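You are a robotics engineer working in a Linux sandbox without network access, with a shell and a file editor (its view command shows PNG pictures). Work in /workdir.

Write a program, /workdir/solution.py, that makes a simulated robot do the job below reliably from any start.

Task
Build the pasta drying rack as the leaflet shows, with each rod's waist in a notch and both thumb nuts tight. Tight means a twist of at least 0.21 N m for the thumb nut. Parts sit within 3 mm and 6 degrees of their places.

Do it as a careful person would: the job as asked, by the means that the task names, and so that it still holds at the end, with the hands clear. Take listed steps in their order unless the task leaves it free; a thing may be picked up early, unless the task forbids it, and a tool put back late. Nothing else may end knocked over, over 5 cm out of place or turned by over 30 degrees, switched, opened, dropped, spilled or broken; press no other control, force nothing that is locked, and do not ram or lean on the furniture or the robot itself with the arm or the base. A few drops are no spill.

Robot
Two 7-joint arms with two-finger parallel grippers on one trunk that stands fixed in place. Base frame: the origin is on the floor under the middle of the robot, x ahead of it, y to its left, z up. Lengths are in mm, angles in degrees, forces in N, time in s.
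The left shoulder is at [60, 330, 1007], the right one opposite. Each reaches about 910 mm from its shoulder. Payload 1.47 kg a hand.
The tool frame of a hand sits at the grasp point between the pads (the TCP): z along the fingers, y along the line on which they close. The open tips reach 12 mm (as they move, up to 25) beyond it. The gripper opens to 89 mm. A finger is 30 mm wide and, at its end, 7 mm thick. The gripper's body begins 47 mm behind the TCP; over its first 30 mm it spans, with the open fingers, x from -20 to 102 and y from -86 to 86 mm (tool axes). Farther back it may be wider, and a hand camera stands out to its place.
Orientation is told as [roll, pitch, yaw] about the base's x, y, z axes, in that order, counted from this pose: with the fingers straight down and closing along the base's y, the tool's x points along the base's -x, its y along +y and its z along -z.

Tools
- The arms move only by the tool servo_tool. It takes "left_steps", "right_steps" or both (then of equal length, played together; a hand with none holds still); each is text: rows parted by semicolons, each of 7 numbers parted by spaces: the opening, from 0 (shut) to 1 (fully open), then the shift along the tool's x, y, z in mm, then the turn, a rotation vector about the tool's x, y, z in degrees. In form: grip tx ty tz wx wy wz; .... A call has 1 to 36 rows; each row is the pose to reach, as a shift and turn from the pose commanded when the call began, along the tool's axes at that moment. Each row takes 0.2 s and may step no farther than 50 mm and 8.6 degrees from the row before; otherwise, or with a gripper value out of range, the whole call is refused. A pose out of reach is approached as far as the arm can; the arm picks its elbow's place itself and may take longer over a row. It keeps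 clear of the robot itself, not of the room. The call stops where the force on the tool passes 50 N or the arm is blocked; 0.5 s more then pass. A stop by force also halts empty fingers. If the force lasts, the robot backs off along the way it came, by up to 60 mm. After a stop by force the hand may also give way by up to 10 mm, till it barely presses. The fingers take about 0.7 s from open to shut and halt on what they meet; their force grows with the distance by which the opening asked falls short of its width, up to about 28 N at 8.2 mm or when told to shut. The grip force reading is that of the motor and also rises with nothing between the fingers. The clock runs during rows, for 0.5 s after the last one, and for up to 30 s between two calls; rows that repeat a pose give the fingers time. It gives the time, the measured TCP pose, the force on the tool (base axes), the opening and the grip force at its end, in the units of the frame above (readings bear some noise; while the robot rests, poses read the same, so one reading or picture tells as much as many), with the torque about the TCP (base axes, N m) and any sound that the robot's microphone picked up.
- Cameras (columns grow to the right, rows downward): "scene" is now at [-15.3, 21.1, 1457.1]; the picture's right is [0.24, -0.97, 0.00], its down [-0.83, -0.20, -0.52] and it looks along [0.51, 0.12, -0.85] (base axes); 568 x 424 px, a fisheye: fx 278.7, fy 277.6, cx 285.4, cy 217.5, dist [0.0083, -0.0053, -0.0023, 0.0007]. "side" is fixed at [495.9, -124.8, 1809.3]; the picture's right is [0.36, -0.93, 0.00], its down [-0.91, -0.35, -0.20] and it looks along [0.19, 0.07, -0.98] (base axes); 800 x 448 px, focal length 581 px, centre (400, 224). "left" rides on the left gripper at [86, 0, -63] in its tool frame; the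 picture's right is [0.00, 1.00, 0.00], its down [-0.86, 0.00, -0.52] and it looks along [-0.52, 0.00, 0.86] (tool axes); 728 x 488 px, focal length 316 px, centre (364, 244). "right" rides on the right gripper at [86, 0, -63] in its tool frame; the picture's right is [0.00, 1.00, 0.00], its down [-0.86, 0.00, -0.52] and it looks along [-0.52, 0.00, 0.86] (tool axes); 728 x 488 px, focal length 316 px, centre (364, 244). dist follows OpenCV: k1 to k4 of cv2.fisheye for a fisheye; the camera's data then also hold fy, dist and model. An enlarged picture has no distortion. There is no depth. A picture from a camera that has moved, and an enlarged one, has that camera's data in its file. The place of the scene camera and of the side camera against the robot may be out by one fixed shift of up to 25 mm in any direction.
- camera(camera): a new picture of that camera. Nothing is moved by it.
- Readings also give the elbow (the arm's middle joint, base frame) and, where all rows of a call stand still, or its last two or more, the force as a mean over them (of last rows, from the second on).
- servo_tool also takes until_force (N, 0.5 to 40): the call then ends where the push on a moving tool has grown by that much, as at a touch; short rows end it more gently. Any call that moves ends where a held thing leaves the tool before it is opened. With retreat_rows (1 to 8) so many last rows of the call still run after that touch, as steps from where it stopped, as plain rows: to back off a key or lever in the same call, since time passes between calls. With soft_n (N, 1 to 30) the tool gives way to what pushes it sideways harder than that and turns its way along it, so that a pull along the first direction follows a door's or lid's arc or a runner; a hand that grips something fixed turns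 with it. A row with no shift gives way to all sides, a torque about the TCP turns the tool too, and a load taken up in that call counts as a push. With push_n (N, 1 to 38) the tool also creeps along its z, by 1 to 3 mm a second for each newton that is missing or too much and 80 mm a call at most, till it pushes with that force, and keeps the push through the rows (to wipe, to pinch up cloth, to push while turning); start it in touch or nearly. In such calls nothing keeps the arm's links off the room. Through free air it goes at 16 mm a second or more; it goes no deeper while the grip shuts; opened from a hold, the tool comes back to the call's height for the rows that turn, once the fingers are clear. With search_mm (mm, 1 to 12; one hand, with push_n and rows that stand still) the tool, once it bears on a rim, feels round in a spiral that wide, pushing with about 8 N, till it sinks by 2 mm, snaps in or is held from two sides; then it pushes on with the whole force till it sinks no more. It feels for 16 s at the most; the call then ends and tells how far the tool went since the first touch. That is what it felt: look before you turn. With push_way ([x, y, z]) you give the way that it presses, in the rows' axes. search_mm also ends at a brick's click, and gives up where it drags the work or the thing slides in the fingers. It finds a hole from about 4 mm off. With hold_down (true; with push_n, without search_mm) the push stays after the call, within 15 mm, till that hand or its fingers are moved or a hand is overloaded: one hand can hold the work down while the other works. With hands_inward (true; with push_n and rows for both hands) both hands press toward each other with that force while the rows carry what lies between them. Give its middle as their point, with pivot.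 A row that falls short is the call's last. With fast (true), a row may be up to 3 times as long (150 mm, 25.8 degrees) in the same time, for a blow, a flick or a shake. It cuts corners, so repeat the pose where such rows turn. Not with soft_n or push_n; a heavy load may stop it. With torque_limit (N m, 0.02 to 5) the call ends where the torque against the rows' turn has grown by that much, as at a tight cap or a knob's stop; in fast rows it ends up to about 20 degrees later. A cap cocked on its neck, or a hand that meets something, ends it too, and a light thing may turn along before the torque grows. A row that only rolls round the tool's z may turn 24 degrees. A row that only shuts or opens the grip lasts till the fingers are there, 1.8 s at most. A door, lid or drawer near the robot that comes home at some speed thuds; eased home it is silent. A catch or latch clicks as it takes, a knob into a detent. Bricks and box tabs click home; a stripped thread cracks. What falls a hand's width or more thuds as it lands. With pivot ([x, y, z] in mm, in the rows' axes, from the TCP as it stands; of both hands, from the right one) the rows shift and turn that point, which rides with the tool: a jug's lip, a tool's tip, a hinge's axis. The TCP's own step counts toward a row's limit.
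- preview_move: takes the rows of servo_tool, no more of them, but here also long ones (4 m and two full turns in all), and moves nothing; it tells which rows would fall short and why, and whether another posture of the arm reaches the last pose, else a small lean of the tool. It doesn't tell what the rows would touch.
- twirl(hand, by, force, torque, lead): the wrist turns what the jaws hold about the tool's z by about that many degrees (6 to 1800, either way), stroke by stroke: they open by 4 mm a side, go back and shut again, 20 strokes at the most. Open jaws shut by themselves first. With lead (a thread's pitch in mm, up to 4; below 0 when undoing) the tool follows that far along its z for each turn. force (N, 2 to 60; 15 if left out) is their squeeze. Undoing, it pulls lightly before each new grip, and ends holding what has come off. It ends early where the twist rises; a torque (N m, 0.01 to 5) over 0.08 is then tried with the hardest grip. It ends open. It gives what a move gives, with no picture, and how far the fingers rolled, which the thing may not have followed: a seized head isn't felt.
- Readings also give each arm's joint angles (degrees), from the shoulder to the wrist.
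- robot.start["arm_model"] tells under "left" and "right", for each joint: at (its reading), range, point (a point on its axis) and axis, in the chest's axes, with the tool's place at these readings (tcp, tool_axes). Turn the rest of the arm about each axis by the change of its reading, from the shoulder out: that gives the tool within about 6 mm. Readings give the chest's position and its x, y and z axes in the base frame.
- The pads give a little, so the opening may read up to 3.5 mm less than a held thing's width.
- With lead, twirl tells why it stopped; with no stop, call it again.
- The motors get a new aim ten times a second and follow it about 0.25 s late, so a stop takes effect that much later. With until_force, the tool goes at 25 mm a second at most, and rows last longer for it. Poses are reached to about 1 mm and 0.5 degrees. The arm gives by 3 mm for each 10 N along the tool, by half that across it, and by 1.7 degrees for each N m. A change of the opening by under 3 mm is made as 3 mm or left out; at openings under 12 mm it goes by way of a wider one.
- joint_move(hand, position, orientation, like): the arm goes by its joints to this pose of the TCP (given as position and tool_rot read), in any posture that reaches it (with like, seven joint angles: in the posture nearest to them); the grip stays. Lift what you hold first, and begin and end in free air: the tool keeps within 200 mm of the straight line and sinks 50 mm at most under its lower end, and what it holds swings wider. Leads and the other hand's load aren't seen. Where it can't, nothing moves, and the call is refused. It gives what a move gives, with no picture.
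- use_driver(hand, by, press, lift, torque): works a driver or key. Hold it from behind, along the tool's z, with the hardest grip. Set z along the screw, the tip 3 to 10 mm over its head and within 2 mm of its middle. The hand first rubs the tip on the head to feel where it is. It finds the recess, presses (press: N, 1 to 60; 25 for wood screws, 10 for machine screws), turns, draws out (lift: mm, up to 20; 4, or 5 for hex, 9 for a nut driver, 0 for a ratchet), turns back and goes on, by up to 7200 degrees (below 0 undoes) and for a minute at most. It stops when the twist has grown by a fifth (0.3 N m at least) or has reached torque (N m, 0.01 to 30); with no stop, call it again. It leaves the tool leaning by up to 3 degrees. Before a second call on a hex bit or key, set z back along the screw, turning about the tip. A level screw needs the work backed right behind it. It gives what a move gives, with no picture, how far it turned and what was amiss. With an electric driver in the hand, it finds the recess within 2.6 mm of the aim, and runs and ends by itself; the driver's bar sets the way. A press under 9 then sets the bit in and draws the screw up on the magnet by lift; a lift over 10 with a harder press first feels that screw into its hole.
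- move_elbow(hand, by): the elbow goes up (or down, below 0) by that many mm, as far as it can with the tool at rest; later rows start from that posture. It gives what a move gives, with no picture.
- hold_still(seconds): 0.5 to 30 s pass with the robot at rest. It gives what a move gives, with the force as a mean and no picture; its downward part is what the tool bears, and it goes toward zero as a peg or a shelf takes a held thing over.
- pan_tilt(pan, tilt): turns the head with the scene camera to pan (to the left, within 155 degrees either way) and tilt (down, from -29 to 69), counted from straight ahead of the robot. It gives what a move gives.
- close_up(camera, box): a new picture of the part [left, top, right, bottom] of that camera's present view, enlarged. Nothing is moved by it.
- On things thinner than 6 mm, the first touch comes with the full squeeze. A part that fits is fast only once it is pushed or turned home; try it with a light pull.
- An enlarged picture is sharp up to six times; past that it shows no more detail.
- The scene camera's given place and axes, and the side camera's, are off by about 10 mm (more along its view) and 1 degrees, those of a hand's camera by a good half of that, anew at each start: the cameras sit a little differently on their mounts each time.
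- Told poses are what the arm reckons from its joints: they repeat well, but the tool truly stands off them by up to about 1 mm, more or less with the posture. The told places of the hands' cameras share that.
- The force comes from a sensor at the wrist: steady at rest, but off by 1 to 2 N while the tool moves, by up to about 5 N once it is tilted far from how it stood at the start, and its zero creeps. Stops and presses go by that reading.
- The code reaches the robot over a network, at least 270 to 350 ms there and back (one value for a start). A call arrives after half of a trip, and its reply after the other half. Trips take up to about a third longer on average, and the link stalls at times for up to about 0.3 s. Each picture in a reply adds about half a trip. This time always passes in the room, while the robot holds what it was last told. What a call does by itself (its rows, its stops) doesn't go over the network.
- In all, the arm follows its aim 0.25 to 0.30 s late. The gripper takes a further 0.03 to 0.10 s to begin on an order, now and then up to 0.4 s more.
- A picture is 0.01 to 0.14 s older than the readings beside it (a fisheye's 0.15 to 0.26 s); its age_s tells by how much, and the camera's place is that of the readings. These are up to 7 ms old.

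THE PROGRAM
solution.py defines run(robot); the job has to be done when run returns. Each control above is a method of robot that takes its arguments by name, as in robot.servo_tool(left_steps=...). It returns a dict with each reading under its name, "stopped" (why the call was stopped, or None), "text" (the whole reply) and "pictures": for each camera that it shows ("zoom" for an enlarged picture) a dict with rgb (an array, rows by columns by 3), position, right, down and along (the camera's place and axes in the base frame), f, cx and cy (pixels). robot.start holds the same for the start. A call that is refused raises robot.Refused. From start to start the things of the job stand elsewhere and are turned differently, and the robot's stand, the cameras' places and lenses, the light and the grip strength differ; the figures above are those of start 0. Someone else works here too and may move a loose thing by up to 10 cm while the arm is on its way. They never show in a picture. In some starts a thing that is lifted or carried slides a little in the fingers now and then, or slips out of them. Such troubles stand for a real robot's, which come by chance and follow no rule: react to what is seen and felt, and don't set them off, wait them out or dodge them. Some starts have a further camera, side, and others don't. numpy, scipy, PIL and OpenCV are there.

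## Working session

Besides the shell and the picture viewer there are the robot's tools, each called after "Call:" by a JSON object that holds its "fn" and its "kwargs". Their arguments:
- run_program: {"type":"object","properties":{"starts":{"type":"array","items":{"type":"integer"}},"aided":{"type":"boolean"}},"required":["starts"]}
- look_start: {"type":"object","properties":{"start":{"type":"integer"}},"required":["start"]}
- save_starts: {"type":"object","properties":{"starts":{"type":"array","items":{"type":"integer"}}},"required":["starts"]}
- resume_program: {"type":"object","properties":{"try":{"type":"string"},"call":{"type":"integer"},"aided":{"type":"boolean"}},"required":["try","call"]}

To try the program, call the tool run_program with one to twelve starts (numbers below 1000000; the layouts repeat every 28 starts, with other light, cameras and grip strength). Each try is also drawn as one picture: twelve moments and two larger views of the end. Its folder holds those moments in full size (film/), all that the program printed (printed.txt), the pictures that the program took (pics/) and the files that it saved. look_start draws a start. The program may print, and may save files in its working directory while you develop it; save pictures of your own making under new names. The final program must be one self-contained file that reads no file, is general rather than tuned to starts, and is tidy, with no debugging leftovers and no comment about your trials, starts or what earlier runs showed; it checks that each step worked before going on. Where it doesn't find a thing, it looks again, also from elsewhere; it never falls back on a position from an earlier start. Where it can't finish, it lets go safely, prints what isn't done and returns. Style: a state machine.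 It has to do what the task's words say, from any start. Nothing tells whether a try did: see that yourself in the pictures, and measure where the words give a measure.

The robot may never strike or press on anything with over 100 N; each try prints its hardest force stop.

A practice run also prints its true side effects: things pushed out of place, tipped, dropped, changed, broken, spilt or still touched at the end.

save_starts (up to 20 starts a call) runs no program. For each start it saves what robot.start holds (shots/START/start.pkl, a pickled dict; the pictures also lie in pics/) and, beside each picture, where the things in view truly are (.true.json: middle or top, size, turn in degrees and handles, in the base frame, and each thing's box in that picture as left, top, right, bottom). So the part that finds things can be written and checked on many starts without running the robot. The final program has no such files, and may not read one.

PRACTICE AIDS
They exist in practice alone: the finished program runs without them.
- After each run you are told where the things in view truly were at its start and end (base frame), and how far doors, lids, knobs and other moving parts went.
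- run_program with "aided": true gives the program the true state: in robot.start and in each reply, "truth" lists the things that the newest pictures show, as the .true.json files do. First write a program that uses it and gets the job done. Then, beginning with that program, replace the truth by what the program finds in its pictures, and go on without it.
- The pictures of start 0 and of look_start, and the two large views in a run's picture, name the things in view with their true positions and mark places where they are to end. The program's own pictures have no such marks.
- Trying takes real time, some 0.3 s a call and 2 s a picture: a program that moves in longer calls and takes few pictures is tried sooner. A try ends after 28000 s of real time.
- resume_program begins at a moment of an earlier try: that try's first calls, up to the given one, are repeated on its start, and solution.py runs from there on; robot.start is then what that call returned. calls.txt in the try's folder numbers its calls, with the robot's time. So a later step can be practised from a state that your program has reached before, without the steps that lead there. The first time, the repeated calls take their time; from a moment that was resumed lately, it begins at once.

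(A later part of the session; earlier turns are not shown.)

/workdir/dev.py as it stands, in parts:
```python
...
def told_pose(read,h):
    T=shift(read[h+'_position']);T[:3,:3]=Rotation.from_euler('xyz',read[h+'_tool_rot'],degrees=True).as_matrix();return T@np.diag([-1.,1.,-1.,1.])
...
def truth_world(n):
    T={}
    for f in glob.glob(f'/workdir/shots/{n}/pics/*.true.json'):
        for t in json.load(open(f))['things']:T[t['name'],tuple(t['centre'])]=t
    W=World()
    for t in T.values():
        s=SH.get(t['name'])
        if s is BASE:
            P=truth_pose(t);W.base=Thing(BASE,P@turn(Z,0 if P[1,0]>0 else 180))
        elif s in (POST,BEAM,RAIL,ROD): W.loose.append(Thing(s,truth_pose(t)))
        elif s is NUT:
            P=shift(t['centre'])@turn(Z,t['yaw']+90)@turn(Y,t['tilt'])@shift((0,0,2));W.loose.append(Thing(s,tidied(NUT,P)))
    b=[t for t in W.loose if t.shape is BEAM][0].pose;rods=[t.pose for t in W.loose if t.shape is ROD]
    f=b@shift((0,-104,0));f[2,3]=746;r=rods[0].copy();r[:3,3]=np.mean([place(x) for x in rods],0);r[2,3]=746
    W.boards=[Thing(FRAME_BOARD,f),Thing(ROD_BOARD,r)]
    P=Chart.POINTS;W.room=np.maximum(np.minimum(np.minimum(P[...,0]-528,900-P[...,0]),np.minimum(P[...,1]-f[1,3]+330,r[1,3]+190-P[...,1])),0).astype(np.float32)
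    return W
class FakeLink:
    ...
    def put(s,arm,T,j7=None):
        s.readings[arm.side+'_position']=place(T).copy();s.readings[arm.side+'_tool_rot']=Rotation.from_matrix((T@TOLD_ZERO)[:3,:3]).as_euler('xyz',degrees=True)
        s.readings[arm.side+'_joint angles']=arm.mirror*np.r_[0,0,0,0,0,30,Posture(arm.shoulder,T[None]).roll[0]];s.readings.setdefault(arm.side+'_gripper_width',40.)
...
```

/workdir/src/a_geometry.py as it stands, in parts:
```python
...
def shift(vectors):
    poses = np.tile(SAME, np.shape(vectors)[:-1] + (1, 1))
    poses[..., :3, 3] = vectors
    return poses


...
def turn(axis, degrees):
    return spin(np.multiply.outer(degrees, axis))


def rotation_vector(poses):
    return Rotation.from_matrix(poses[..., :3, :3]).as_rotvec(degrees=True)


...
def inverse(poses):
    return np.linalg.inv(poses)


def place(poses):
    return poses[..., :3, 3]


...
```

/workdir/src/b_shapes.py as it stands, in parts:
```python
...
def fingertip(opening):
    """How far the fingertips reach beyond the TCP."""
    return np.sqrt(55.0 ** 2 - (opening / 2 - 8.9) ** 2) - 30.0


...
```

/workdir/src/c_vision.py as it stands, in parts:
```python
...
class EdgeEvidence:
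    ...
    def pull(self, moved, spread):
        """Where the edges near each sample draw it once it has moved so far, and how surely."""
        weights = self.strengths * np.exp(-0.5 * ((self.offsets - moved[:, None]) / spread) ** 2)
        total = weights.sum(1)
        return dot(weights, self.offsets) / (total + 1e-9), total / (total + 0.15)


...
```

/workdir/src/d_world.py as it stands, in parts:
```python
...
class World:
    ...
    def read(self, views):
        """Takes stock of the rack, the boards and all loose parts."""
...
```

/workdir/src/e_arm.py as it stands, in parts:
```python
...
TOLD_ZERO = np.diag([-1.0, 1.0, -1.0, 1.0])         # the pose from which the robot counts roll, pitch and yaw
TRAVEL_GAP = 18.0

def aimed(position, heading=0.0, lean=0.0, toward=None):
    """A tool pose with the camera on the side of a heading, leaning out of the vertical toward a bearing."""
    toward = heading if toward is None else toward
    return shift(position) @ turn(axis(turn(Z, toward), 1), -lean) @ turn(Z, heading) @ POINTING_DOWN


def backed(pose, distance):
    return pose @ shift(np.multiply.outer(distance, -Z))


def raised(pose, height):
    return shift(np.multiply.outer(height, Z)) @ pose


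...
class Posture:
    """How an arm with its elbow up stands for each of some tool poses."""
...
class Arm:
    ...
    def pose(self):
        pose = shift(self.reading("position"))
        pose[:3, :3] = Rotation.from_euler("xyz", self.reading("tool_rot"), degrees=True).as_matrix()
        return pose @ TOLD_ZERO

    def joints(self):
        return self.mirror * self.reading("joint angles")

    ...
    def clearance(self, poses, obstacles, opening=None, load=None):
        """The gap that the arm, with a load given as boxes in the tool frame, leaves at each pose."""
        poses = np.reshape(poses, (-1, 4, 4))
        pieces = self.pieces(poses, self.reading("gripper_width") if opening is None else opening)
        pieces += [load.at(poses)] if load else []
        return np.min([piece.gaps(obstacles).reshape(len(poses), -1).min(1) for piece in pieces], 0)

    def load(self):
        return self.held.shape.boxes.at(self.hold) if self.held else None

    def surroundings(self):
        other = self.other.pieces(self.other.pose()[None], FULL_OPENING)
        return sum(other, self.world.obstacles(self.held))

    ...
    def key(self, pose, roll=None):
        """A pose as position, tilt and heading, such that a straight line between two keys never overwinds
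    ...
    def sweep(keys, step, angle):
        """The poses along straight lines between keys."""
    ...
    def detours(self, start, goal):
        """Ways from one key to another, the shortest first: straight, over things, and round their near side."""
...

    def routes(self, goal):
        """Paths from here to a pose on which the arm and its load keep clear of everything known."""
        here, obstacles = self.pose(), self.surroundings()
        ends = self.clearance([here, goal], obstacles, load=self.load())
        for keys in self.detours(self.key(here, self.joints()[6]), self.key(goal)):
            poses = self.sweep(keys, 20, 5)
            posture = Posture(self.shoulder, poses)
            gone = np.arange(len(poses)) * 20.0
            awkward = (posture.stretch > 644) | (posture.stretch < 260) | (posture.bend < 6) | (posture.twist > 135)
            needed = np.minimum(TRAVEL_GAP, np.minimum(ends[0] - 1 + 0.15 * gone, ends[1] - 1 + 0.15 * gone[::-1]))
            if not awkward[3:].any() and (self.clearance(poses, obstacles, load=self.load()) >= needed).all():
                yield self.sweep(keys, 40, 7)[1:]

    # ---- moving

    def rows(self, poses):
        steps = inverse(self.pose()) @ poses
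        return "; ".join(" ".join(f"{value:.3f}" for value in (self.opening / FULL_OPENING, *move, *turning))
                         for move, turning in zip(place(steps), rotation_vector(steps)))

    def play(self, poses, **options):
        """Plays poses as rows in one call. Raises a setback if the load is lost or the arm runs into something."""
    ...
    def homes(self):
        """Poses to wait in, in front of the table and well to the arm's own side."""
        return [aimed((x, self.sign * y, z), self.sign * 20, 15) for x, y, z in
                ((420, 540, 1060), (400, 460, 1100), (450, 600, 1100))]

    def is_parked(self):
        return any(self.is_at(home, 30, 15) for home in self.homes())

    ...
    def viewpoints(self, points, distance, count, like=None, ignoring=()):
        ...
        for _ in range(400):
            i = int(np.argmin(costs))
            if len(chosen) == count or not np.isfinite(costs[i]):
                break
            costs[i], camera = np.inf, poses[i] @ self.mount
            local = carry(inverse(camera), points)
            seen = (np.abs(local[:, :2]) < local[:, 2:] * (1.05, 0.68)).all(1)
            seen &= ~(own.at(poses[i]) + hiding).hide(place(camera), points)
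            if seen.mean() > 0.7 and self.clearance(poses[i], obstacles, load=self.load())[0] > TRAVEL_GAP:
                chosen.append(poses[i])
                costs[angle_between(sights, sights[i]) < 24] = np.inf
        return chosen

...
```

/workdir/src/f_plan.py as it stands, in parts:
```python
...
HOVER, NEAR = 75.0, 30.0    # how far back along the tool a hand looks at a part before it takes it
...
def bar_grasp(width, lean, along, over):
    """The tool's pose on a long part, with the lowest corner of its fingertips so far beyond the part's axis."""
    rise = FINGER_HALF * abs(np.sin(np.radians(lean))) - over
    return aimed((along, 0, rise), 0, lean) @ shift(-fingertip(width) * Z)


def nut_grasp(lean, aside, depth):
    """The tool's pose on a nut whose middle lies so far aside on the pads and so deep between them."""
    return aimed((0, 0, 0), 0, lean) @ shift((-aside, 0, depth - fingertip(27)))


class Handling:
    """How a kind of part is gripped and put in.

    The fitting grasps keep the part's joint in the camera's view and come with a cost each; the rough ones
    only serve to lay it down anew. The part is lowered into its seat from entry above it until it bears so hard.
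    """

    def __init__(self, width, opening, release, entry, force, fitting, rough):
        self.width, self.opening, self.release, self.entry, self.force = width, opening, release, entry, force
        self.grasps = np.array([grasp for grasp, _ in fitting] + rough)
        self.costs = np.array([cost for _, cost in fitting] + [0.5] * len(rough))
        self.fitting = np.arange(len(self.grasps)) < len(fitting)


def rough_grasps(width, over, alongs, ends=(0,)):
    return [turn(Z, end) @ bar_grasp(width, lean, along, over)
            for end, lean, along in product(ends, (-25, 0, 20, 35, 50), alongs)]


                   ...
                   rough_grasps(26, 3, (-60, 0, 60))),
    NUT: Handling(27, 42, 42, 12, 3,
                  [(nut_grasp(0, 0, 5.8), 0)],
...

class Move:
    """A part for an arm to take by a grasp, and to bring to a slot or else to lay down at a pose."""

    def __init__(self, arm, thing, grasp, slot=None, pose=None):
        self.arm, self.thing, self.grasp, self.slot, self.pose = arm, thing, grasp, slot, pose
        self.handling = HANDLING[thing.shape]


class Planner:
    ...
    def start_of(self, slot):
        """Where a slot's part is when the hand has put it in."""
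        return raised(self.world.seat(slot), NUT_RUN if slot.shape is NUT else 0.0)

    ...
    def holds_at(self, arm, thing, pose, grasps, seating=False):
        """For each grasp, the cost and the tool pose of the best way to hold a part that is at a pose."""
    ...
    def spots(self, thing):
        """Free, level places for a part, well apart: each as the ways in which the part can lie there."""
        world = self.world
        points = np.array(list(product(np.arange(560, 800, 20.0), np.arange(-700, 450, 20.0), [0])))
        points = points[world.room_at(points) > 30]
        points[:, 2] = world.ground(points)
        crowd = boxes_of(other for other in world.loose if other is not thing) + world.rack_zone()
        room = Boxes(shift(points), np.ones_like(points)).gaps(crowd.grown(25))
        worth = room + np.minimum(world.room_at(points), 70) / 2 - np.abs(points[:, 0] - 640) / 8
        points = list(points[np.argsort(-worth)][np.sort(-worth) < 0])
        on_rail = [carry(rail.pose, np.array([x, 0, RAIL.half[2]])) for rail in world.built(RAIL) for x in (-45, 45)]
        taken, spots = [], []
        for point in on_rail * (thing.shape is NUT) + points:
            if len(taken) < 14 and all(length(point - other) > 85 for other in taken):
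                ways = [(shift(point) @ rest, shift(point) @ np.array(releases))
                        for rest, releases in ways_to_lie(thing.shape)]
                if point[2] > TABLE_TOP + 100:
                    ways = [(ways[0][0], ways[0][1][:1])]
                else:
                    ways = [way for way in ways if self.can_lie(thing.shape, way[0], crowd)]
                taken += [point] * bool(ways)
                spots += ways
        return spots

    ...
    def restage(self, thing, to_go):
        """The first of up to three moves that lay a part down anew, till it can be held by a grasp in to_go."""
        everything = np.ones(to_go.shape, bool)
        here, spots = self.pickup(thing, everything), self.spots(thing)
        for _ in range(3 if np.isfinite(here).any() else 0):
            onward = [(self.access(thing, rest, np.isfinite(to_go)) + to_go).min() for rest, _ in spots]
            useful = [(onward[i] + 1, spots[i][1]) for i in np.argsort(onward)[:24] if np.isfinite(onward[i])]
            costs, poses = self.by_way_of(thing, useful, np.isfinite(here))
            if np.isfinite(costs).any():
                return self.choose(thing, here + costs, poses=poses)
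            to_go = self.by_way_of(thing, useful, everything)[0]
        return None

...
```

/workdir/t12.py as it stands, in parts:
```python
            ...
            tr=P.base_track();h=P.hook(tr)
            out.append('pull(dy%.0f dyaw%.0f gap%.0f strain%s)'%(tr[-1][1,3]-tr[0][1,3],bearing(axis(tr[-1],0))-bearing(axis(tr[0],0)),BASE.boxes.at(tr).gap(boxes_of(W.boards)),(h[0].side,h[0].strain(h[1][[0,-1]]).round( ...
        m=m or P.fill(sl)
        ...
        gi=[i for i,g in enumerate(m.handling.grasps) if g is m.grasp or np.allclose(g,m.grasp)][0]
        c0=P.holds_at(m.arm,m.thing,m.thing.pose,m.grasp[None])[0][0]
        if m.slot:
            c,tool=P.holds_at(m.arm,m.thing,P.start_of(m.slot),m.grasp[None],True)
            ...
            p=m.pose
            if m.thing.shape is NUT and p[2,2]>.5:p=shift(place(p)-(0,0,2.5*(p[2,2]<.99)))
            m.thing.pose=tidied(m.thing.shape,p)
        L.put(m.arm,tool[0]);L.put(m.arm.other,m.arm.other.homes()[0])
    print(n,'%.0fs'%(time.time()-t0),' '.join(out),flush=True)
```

View /workdir/v/a.png

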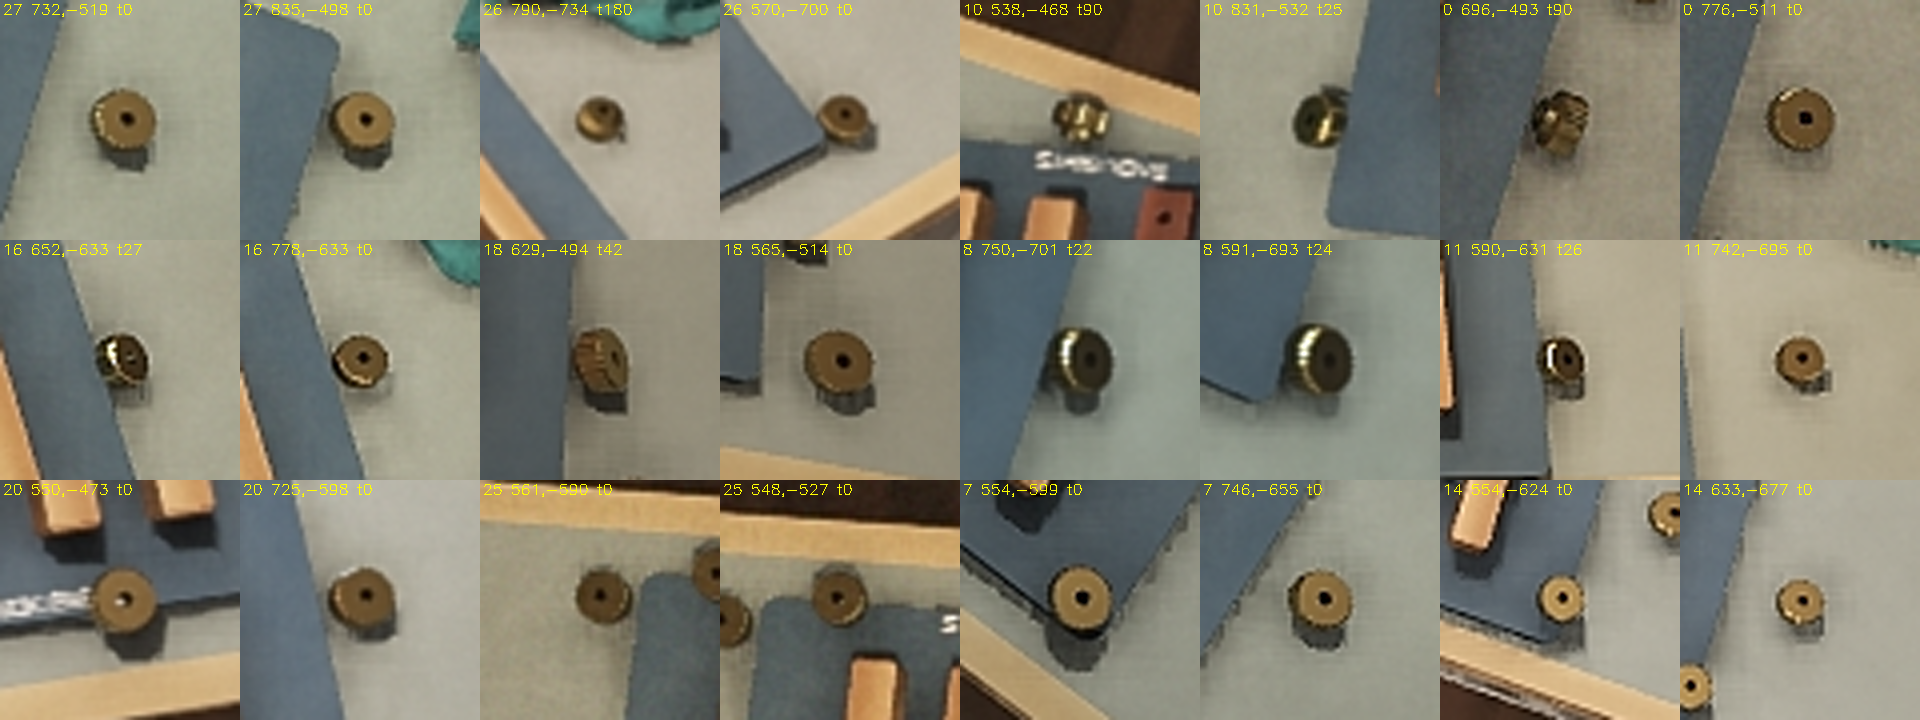

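```bash
cd /workdir && python3 - <<'E'
p='/workdir/src/f_plan.py';s=open(p).read()
s=s.replace('''def nut_grasp(lean, aside, depth):
    """The tool's pose on a nut whose middle lies so far aside on the pads and so deep between them."""
    return aimed((0, 0, 0), 0, lean) @ shift((-aside, 0, depth - fingertip(27)))
''','''def nut_grasp(lean, aside, depth, skew=0):
    """The tool's pose on a nut whose middle lies so far aside on the pads and so deep between them."""
    return aimed((0, 0, 0), 0, lean) @ turn(X, skew) @ shift((-aside, 0, depth - fingertip(27)))
''')
s=s.replace('''        self.grasps = np.array([grasp for grasp, _ in fitting] + rough)
        self.costs = np.array([cost for _, cost in fitting] + [0.5] * len(rough))
''','''        self.grasps, self.costs = map(np.array, zip(*fitting, *rough))
''')
s=s.replace('''The fitting grasps keep the part's joint in the camera's view and come with a cost each; the rough ones
    only serve to lay it down anew.''','''Each grasp comes with a cost. The fitting ones keep the part's joint in the camera's view; the rough ones
    only serve to lay it down anew.''')
s=s.replace('''    return [turn(Z, end) @ bar_grasp(width, lean, along, over)
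            for end, lean, along in product(ends, (-25, 0, 20, 35, 50), alongs)]
''','''    return [(turn(Z, end) @ bar_grasp(width, lean, along, over), 0.3 + abs(lean) / 150 + abs(along) / 150)
            for end, lean, along in product(ends, (-25, 0, 20, 35, 50), alongs)]


def rough_nut_grasps():
    pads = ((0, 4), (0, 7), (-7, 4), (7, 4), (-12, 3), (12, 3), (-10, 7), (10, 7))
    square = [(nut_grasp(lean, aside, depth), 0.3 + abs(aside) / 40 + (7 - depth) / 30)
              for lean, (aside, depth) in product(range(-165, 181, 15), pads)]
    skewed = [(nut_grasp(up + lean, aside, depth, skew), 1.0 + abs(skew) / 30 + abs(aside) / 40)
              for (up, depth), lean, aside, skew in product(((0, 1), (180, -2)), (-20, 0, 20), (-7, 0, 7),
                                                            (-20, -12, 12, 20))]
    return square + skewed
''')
s=s[:s.index('    NUT: Handling(27')]+'''    NUT: Handling(27, 39, 39, 12, 3, [(nut_grasp(0, 0, 5.8), 0)], rough_nut_grasps()),
}


def ways_to_lie(thing):
    """For each way that a part may be laid on a spot: its pose there, and the poses from which it settles into it.

    A nut that is upside down is turned over by way of its rim.
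    """
    shape, upright = thing.shape, thing.pose[2, 2]
    if shape is not NUT:
        ways = turn(Z, np.arange(0, 360 if shape is POST else 180, 30)) @ shift(shape.half[2] * Z)
        return [(way, [way]) for way in ways]
    yaws, flat, upside_down = turn(Z, np.arange(0, 360, 45)), shift(10 * Z), shift(6 * Z) @ turn(Y, 180)
    on_rim, nearly_on_rim = shift(14 * Z) @ turn(Y, 90), shift(14.8 * Z) @ turn(Y, 100)
    ways = [(flat, [flat, *(yaws @ shift(12.5 * Z) @ turn(Y, 25))] if upright < 0.95 else [flat])]
    ways += [(yaw @ on_rim, [yaw @ on_rim, yaw @ nearly_on_rim]) for yaw in yaws if upright < 0.5]
    return ways + [(upside_down, [upside_down])] * int(upright < -0.5)
'''+s[s.index('\n\nclass Move:'):]
s=s.replace("ways_to_lie(thing.shape)]","ways_to_lie(thing)]")
s=s.replace("up to three moves","up to four moves").replace("range(3 if np.isfinite(here)","range(4 if np.isfinite(here)")
open(p,'w').write(s)

p='/workdir/src/e_arm.py';s=open(p).read()
a=s.index('    def routes(self, goal):');b=s.index('    # ---- moving')
s=s[:a]+'''    def routes(self, goal):
        """Paths from here to a pose on which the arm and its load keep clear of everything known."""
        here, obstacles = self.pose(), self.surroundings()
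        ends = self.clearance([here, goal], obstacles, load=self.load())
        for gap, keys in product(TRAVEL_GAPS, self.detours(self.key(here, self.joints()[6]), self.key(goal))):
            poses = self.sweep(keys, 20, 4)
            posture = Posture(self.shoulder, poses)
            gone = np.arange(len(poses))
            awkward = (posture.stretch > 644) | (posture.stretch < 260) | (posture.bend < 6) | (posture.twist > 135)
            needed = np.minimum(gap, np.minimum(ends[0] - 1 + gap / 8 * gone, ends[1] - 1 + gap / 8 * gone[::-1]))
            if not awkward[3:].any() and (self.clearance(poses, obstacles, load=self.load()) >= needed).all():
                yield self.sweep(keys, 40, 7)[1:]

'''+s[b:]
s=s.replace("TRAVEL_GAP = 18.0","TRAVEL_GAPS = (32.0, 14.0)     # the room that a path leaves: the first if it can")
s=s.replace("> TRAVEL_GAP:","> 20:")
open(p,'w').write(s)

p='/workdir/t12.py';s=open(p).read()
s=s.replace("        c0=P.holds_at(m.arm,m.thing,m.thing.pose,m.grasp[None])[0][0]\n","""        c0,t_pick=P.holds_at(m.arm,m.thing,m.thing.pose,m.grasp[None]);c0=c0[0];t_pick=t_pick[0];a=m.arm
        def route(a,goal,tag):
            t2=time.time();r=next(a.routes(goal),None)
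            if r is None: out.append('!!NOROUTE '+tag+m.thing.shape.name)
            elif time.time()-t2>1.5 or len(r)>32: out.append('(%s %s %d rows %.0fs)'%(tag,m.thing.shape.name,len(r),time.time()-t2))
            L.put(a,goal)
        if not a.other.is_parked():route(a.other,a.other.homes()[0],'park')
        L.readings[a.side+'_gripper_width']=m.handling.opening
        route(a,backed(t_pick,HOVER),'to');L.put(a,raised(t_pick,30));a.held,a.hold=m.thing,inverse(m.grasp);L.readings[a.side+'_gripper_width']=m.handling.width
        tool=P.holds_at(a,m.thing,P.start_of(m.slot) if m.slot else m.pose,m.grasp[None],bool(m.slot))[1][0]
        route(a,raised(tool,m.handling.entry if m.slot else 30),'carry');a.held=None;L.readings[a.side+'_gripper_width']=m.handling.release
""")
s=s.replace("        L.put(m.arm,tool[0]);L.put(m.arm.other,m.arm.other.homes()[0])","        L.put(m.arm,backed(tool[0],NEAR if m.slot else HOVER))")
s=s.replace("p[2,2]>.5:p=shift(place(p)-(0,0,2.5*(p[2,2]<.99)))","p[2,2]>.5:p=shift(place(p)-(0,0,2.5*(p[2,2]<.99)))\n            if m.thing.shape is NUT and -.5<p[2,2]<-.1:p=shift((0,0,-.8))@p@turn(Y,-10)")
s=s.replace("out.append('pull(","('pull(")
s="import warnings;warnings.simplefilter('ignore')\n"+s
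open(p,'w').write(s)
p='/workdir/dev.py';s=open(p).read()
s=s.replace("P=shift(t['centre'])@turn(Z,t['yaw']+90)@turn(Y,t['tilt'])","P=shift(t['centre'])@turn(Z,-90)@turn(Y,t['tilt'])")
open(p,'w').write(s)
E
(timeout 560 python3 t12.py 0 2 4 6 8 10 12 14 16 18 20 22 24 26 > v/p0.txt 2>&1 &  timeout 560 python3 t12.py 1 3 5 7 9 11 13 15 17 19 21 23 25 27 > v/p1.txt 2>&1; wait); cat v/p0.txt v/p1.txt | sed 's/array//g; s/Rpo g[0-9]* [0-9./]* //g'
```

```text
0 15s (carry post 34 rows 1s) (to beam 36 rows 0s) (carry rod 26 rows 2s) [R nut g97 0.1/0.0->[ 640. -580.  750.] up1.0 2s] Rnu g0 0.0/0.0 (carry nut 39 rows 1s) [R nut g133 0.2/0.5->[640. 260. 764.] up0.9 2s] Lnu g0 0.0/0.0
2 9s (to beam 37 rows 0s) Rnu g0 0.1/0.0 Rnu g0 0.0/0.0
4 10s [R nut g0 0.0/0.0->[ 560. -640.  750.] up1.0 1s] (to beam 36 rows 0s) Rnu g0 0.0/0.0 Rnu g0 0.0/0.0
6 8s (carry post 36 rows 1s) (to beam 36 rows 0s) (to nut 37 rows 0s) Rnu g0 0.0/0.0 [R nut g107 0.5/0.1->[ 660. -560.  762.] up1.0 0s] Rnu g0 0.0/0.0
8 18s [R post g21 0.0/0.6->[ 760. -280.  751.] up1.0 2s] [R beam g12 0.2/0.0->[ 720. -280.  750.] up1.0 2s] (to nut 35 rows 0s) (carry nut 37 rows 0s) [R nut g125 0.1/0.5->[ 700. -500.  762.] up1.0 1s] Rnu g0 0.0/0.0 [R nut g97 0.2/0.0->[ 620. -560.  762.] up1.0 4s] Rnu g0 0.0/0.0
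10 12s (carry post 34 rows 1s) (to beam 36 rows 0s) (to nut 33 rows 0s) (carry nut 34 rows 0s) [R nut g125 0.1/0.4->[ 700. -520.  762.] up1.0 1s] Rnu g0 0.0/0.0 (carry nut 35 rows 1s) [R nut g141 0.6/0.4->[640. 120. 764.] up0.9 2s] Lnu g0 0.0/0.2
12 12s (carry post 36 rows 1s) [R nut g97 0.0/0.0->[ 640. -600.  750.] up1.0 2s] Rnu g0 0.0/0.0 [R nut g107 0.1/0.1->[ 660. -480.  762.] up1.0 1s] Rnu g0 0.0/0.2
14 8s (carry post 35 rows 1s) (to beam 36 rows 0s) Rnu g0 0.0/0.0 Rnu g0 0.0/0.0
16 12s (to beam 36 rows 0s) [R nut g97 0.2/0.0->[ 640. -600.  762.] up1.0 3s] Rnu g0 0.0/0.0 [R nut g117 0.4/0.3->[ 640. -600.  762.] up1.0 1s] (carry nut 33 rows 0s) Rnu g0 0.0/0.3
18 14s (carry post 34 rows 0s) (to beam 36 rows 0s) Rnu g0 0.0/0.0 (carry nut 36 rows 2s) [R nut g127 0.0/0.6->[660. 220. 762.] up1.0 4s] Lnu g0 0.0/0.0
20 10s (carry post 34 rows 1s) (to beam 36 rows 0s) Rnu g0 0.0/0.0 (to nut 34 rows 0s) [R nut g109 0.0/0.0->[ 640. -640.  750.] up1.0 1s] Rnu g0 0.0/0.1
22 8s (carry post 36 rows 1s) (to beam 36 rows 0s) Rnu g0 0.8/0.0 Rnu g0 0.0/0.8
24 9s (carry post 34 rows 0s) (to beam 36 rows 0s) Rnu g0 0.0/0.0 (carry nut 36 rows 0s) [R nut g117 0.1/0.4->[640. 260. 762.] up1.0 1s] Lnu g0 0.0/0.0
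26 18s [R post g21 0.0/0.0->[ 720. -240.  751.] up1.0 2s] (to nut 37 rows 0s) Rnu g0 0.1/0.0 [R nut g29 0.9/0.0->[ 640. -640.  767.] up-0.2 8s] (carry nut 35 rows 0s) [R nut g143 0.0/0.8->[ 680. -560.  764.] up0.9 1s] Rnu g0 0.0/0.0
1 17s Rnu g0 0.0/0.0 (to nut 35 rows 0s) (carry nut 32 rows 3s) [R nut g117 0.1/0.1->[660. 120. 762.] up1.0 5s] (park nut 31 rows 2s) Lnu g0 0.0/0.2
3 13s (carry post 34 rows 1s) (to beam 36 rows 0s) Rnu g0 0.2/0.0 [R nut g97 0.2/0.0->[ 640. -600.  750.] up1.0 1s] (carry nut 36 rows 0s) Rnu g0 0.0/0.2
5 11s (carry post 34 rows 1s) (to beam 38 rows 0s) [R nut g97 0.0/0.0->[ 640. -620.  750.] up1.0 1s] Rnu g0 0.0/0.0 [R nut g107 0.0/0.0->[ 640. -660.  750.] up1.0 1s] Rnu g0 0.0/0.1
7 8s (carry post 34 rows 1s) (to beam 37 rows 0s) Rnu g0 0.0/0.0 [R nut g107 0.1/0.1->[ 660. -560.  762.] up1.0 1s] Rnu g0 0.0/0.0
9 12s (carry post 34 rows 0s) (to beam 36 rows 0s) Rnu g0 0.0/0.0 [R nut g117 0.2/0.3->[660. 160. 762.] up1.0 1s] Lnu g0 0.0/0.0
11 13s (carry post 34 rows 1s) [R nut g107 0.1/0.0->[ 680. -560.  762.] up1.0 1s] Rnu g0 0.0/0.0 [R nut g97 0.2/0.0->[ 640. -540.  762.] up1.0 3s] Rnu g0 0.0/0.0
13 8s (carry post 34 rows 1s) (to beam 37 rows 0s) Rnu g0 0.3/0.0 [R nut g97 0.0/0.0->[ 640. -600.  762.] up1.0 1s] (carry nut 34 rows 0s) Rnu g0 0.0/0.0
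15 13s (carry post 36 rows 1s) (to beam 36 rows 0s) [R nut g97 0.0/0.0->[ 600. -360.  762.] up1.0 2s] Rnu g0 0.0/0.0 [R nut g107 0.1/0.0->[ 680. -500.  762.] up1.0 1s] Rnu g0 0.0/0.3
17 9s (carry post 34 rows 1s) (to beam 36 rows 0s) Rnu g0 0.0/0.0 [R nut g107 0.1/0.0->[ 700. -480.  762.] up1.0 1s] Rnu g0 0.0/0.1
19 12s [R nut g0 0.0/0.0->[ 640. -620.  750.] up1.0 2s] (to beam 37 rows 0s) (carry rod 20 rows 2s) Rnu g0 0.0/0.0 (carry nut 35 rows 1s) [R nut g117 0.1/0.5->[660. 220. 762.] up1.0 1s] Lnu g0 0.0/0.0
21 7s (carry post 36 rows 1s) (to beam 36 rows 0s) Rnu g0 0.0/0.0 (carry nut 36 rows 0s) Rnu g0 0.0/1.0
23 13s [R nut g0 0.0/0.3->[ 640. -700.  750.] up1.0 1s] (carry post 36 rows 1s) (to beam 36 rows 0s) Rnu g0 0.3/0.0 (carry nut 34 rows 2s) [R nut g107 0.5/0.1->[600.  20. 762.] up1.0 2s] Rnu g0 0.0/0.0
25 7s (carry post 34 rows 1s) (to beam 36 rows 0s) (to nut 34 rows 0s) (carry nut 34 rows 0s) Rnu g0 0.0/0.0 Rnu g0 0.0/0.1
27 11s (carry post 36 rows 1s) (to beam 36 rows 0s) Rnu g0 0.6/0.0 [R nut g219 0.9/0.1->[ 740. -600.  750.] up1.0 2s] (carry nut 35 rows 1s) [R nut g117 0.1/0.3->[640. 220. 762.] up1.0 1s] Lnu g0 0.0/0.0
```

```bash
cd /workdir && python3 - <<'E'
from dev import *
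for f in sorted(glob.glob('runs/010_start2/s_*.pkl'))+sorted(glob.glob('runs/010_start8/s_*.pkl'))[:2]+sorted(glob.glob('runs/009_start0/*.pkl')):
    d=pickle.load(open(f,'rb'));p=d['pic'];T=told_pose(d['read'],d['cam'])
    C=np.eye(4);C[:3,:3]=np.c_[p['right'],p['down'],p['along']];C[:3,3]=p['position']
    E=C@inverse(CAMERA_MOUNT);D=inverse(T)@E
    print(f[5:],place(D).round(2),rotation_vector(D).round(3),p['right'],p['position'],p.get('age_s'))
E
```

```text
010_start2/s_left_0.pkl [-0.81  1.25  0.92] [-0.036  0.036 -0.041] [-0.0023 -1.     -0.0006] [ 620.4  298.6 1098.9] 0.043
010_start2/s_left_1.pkl [-0.68  1.19  1.3 ] [-0.07  -0.006 -0.082] [ 0.0015 -1.      0.0003] [ 680.6   58.8 1098.3] 0.051
010_start2/s_right_0.pkl [-0.26  1.61 -2.73] [-0.002  0.035 -0.098] [-0.0021 -1.      0.0039] [ 617.9 -621.5 1102.5] 0.04
010_start2/s_right_1.pkl [-0.56  1.78 -2.37] [-0.09   0.002 -0.07 ] [ 0.0021 -1.     -0.004 ] [ 677.6 -401.1 1102.2] 0.027
010_start2/s_right_2.pkl [-0.44  1.65 -2.04] [-0.06   0.081 -0.072] [ 0.0023 -1.      0.0045] [ 618.6 -181.8 1100.8] 0.035
010_start8/s_left_0.pkl [-0.09 -1.07  1.14] [ 0.03  -0.044  0.009] [-0.0051 -1.     -0.0005] [ 620.6  300.8 1098.6] 0.1
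010_start8/s_left_1.pkl [-0.23 -1.06  1.49] [-0.029 -0.066  0.038] [ 0.0079 -1.      0.0001] [ 681.3   61.8 1099.1] 0.119
009_start0/clamp rail_done.pkl [-0.93 -0.07 -2.56] [-0.047  0.083 -0.064] [ 0.9999 -0.0127 -0.0007] [ 622.7   47.7 1146.3] 0.092
009_start0/clamp rail_grip.pkl [ 0.29  1.21 -1.65] [ 0.038 -0.04   0.06 ] [-0.0044 -1.     -0.0008] [ 805.3 -305.7  868.2] 0.072
009_start0/clamp rail_over.pkl [-1.06 -0.5  -1.64] [0.106 0.089 0.043] [ 0.9999 -0.0118  0.0032] [ 622.7   48.1 1111.9] 0.075
009_start0/clamp rail_touch.pkl [-1.24 -0.   -1.61] [0.003 0.017 0.058] [ 0.9999 -0.0124  0.0049] [ 623.1   48.6 1079.2] 0.066
009_start0/nut_end.pkl [-0.52  1.32 -1.37] [ 0.084 -0.049 -0.05 ] [ 0.3851 -0.9229 -0.0015] [ 702.2 -136.4 1076.6] 0.083
009_start0/nut_end2.pkl [-0.57  1.36 -1.4 ] [0.017 0.025 0.062] [ 0.385  -0.9229  0.0067] [ 702.1 -135.8 1136.2] 0.095
009_start0/nut_grip.pkl [ 0.79  1.48 -1.08] [ 0.023 -0.03   0.015] [-0.1748 -0.9846 -0.0021] [ 824.3 -520.8  862.2] 0.072
009_start0/nut_grip2.pkl [ 0.17  1.6  -1.23] [0.05  0.009 0.003] [ 0.0069 -1.      0.0061] [ 713.  -531.6  833.2] 0.071
009_start0/nut_over.pkl [-0.2   1.54 -1.38] [ 0.008 -0.062 -0.025] [ 0.0057 -0.9999  0.0086] [ 708.  -169.8 1091.1] 0.074
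009_start0/nut_pre.pkl [ 0.15  1.6  -1.45] [ 0.041 -0.005  0.006] [ 0.0069 -1.      0.0062] [ 712.9 -531.6  833. ] 0.082
009_start0/nut_touch.pkl [-0.2   1.84 -1.17] [ 0.064  0.042 -0.008] [ 0.0054 -1.      0.0059] [ 707.9 -169.4 1082. ] 0.091
009_start0/rods.pkl [0.68 0.37 0.97] [ 0.065 -0.041  0.057] [-0.0023 -1.      0.0035] [ 629.9   44.1 1125.1] 0.086
```

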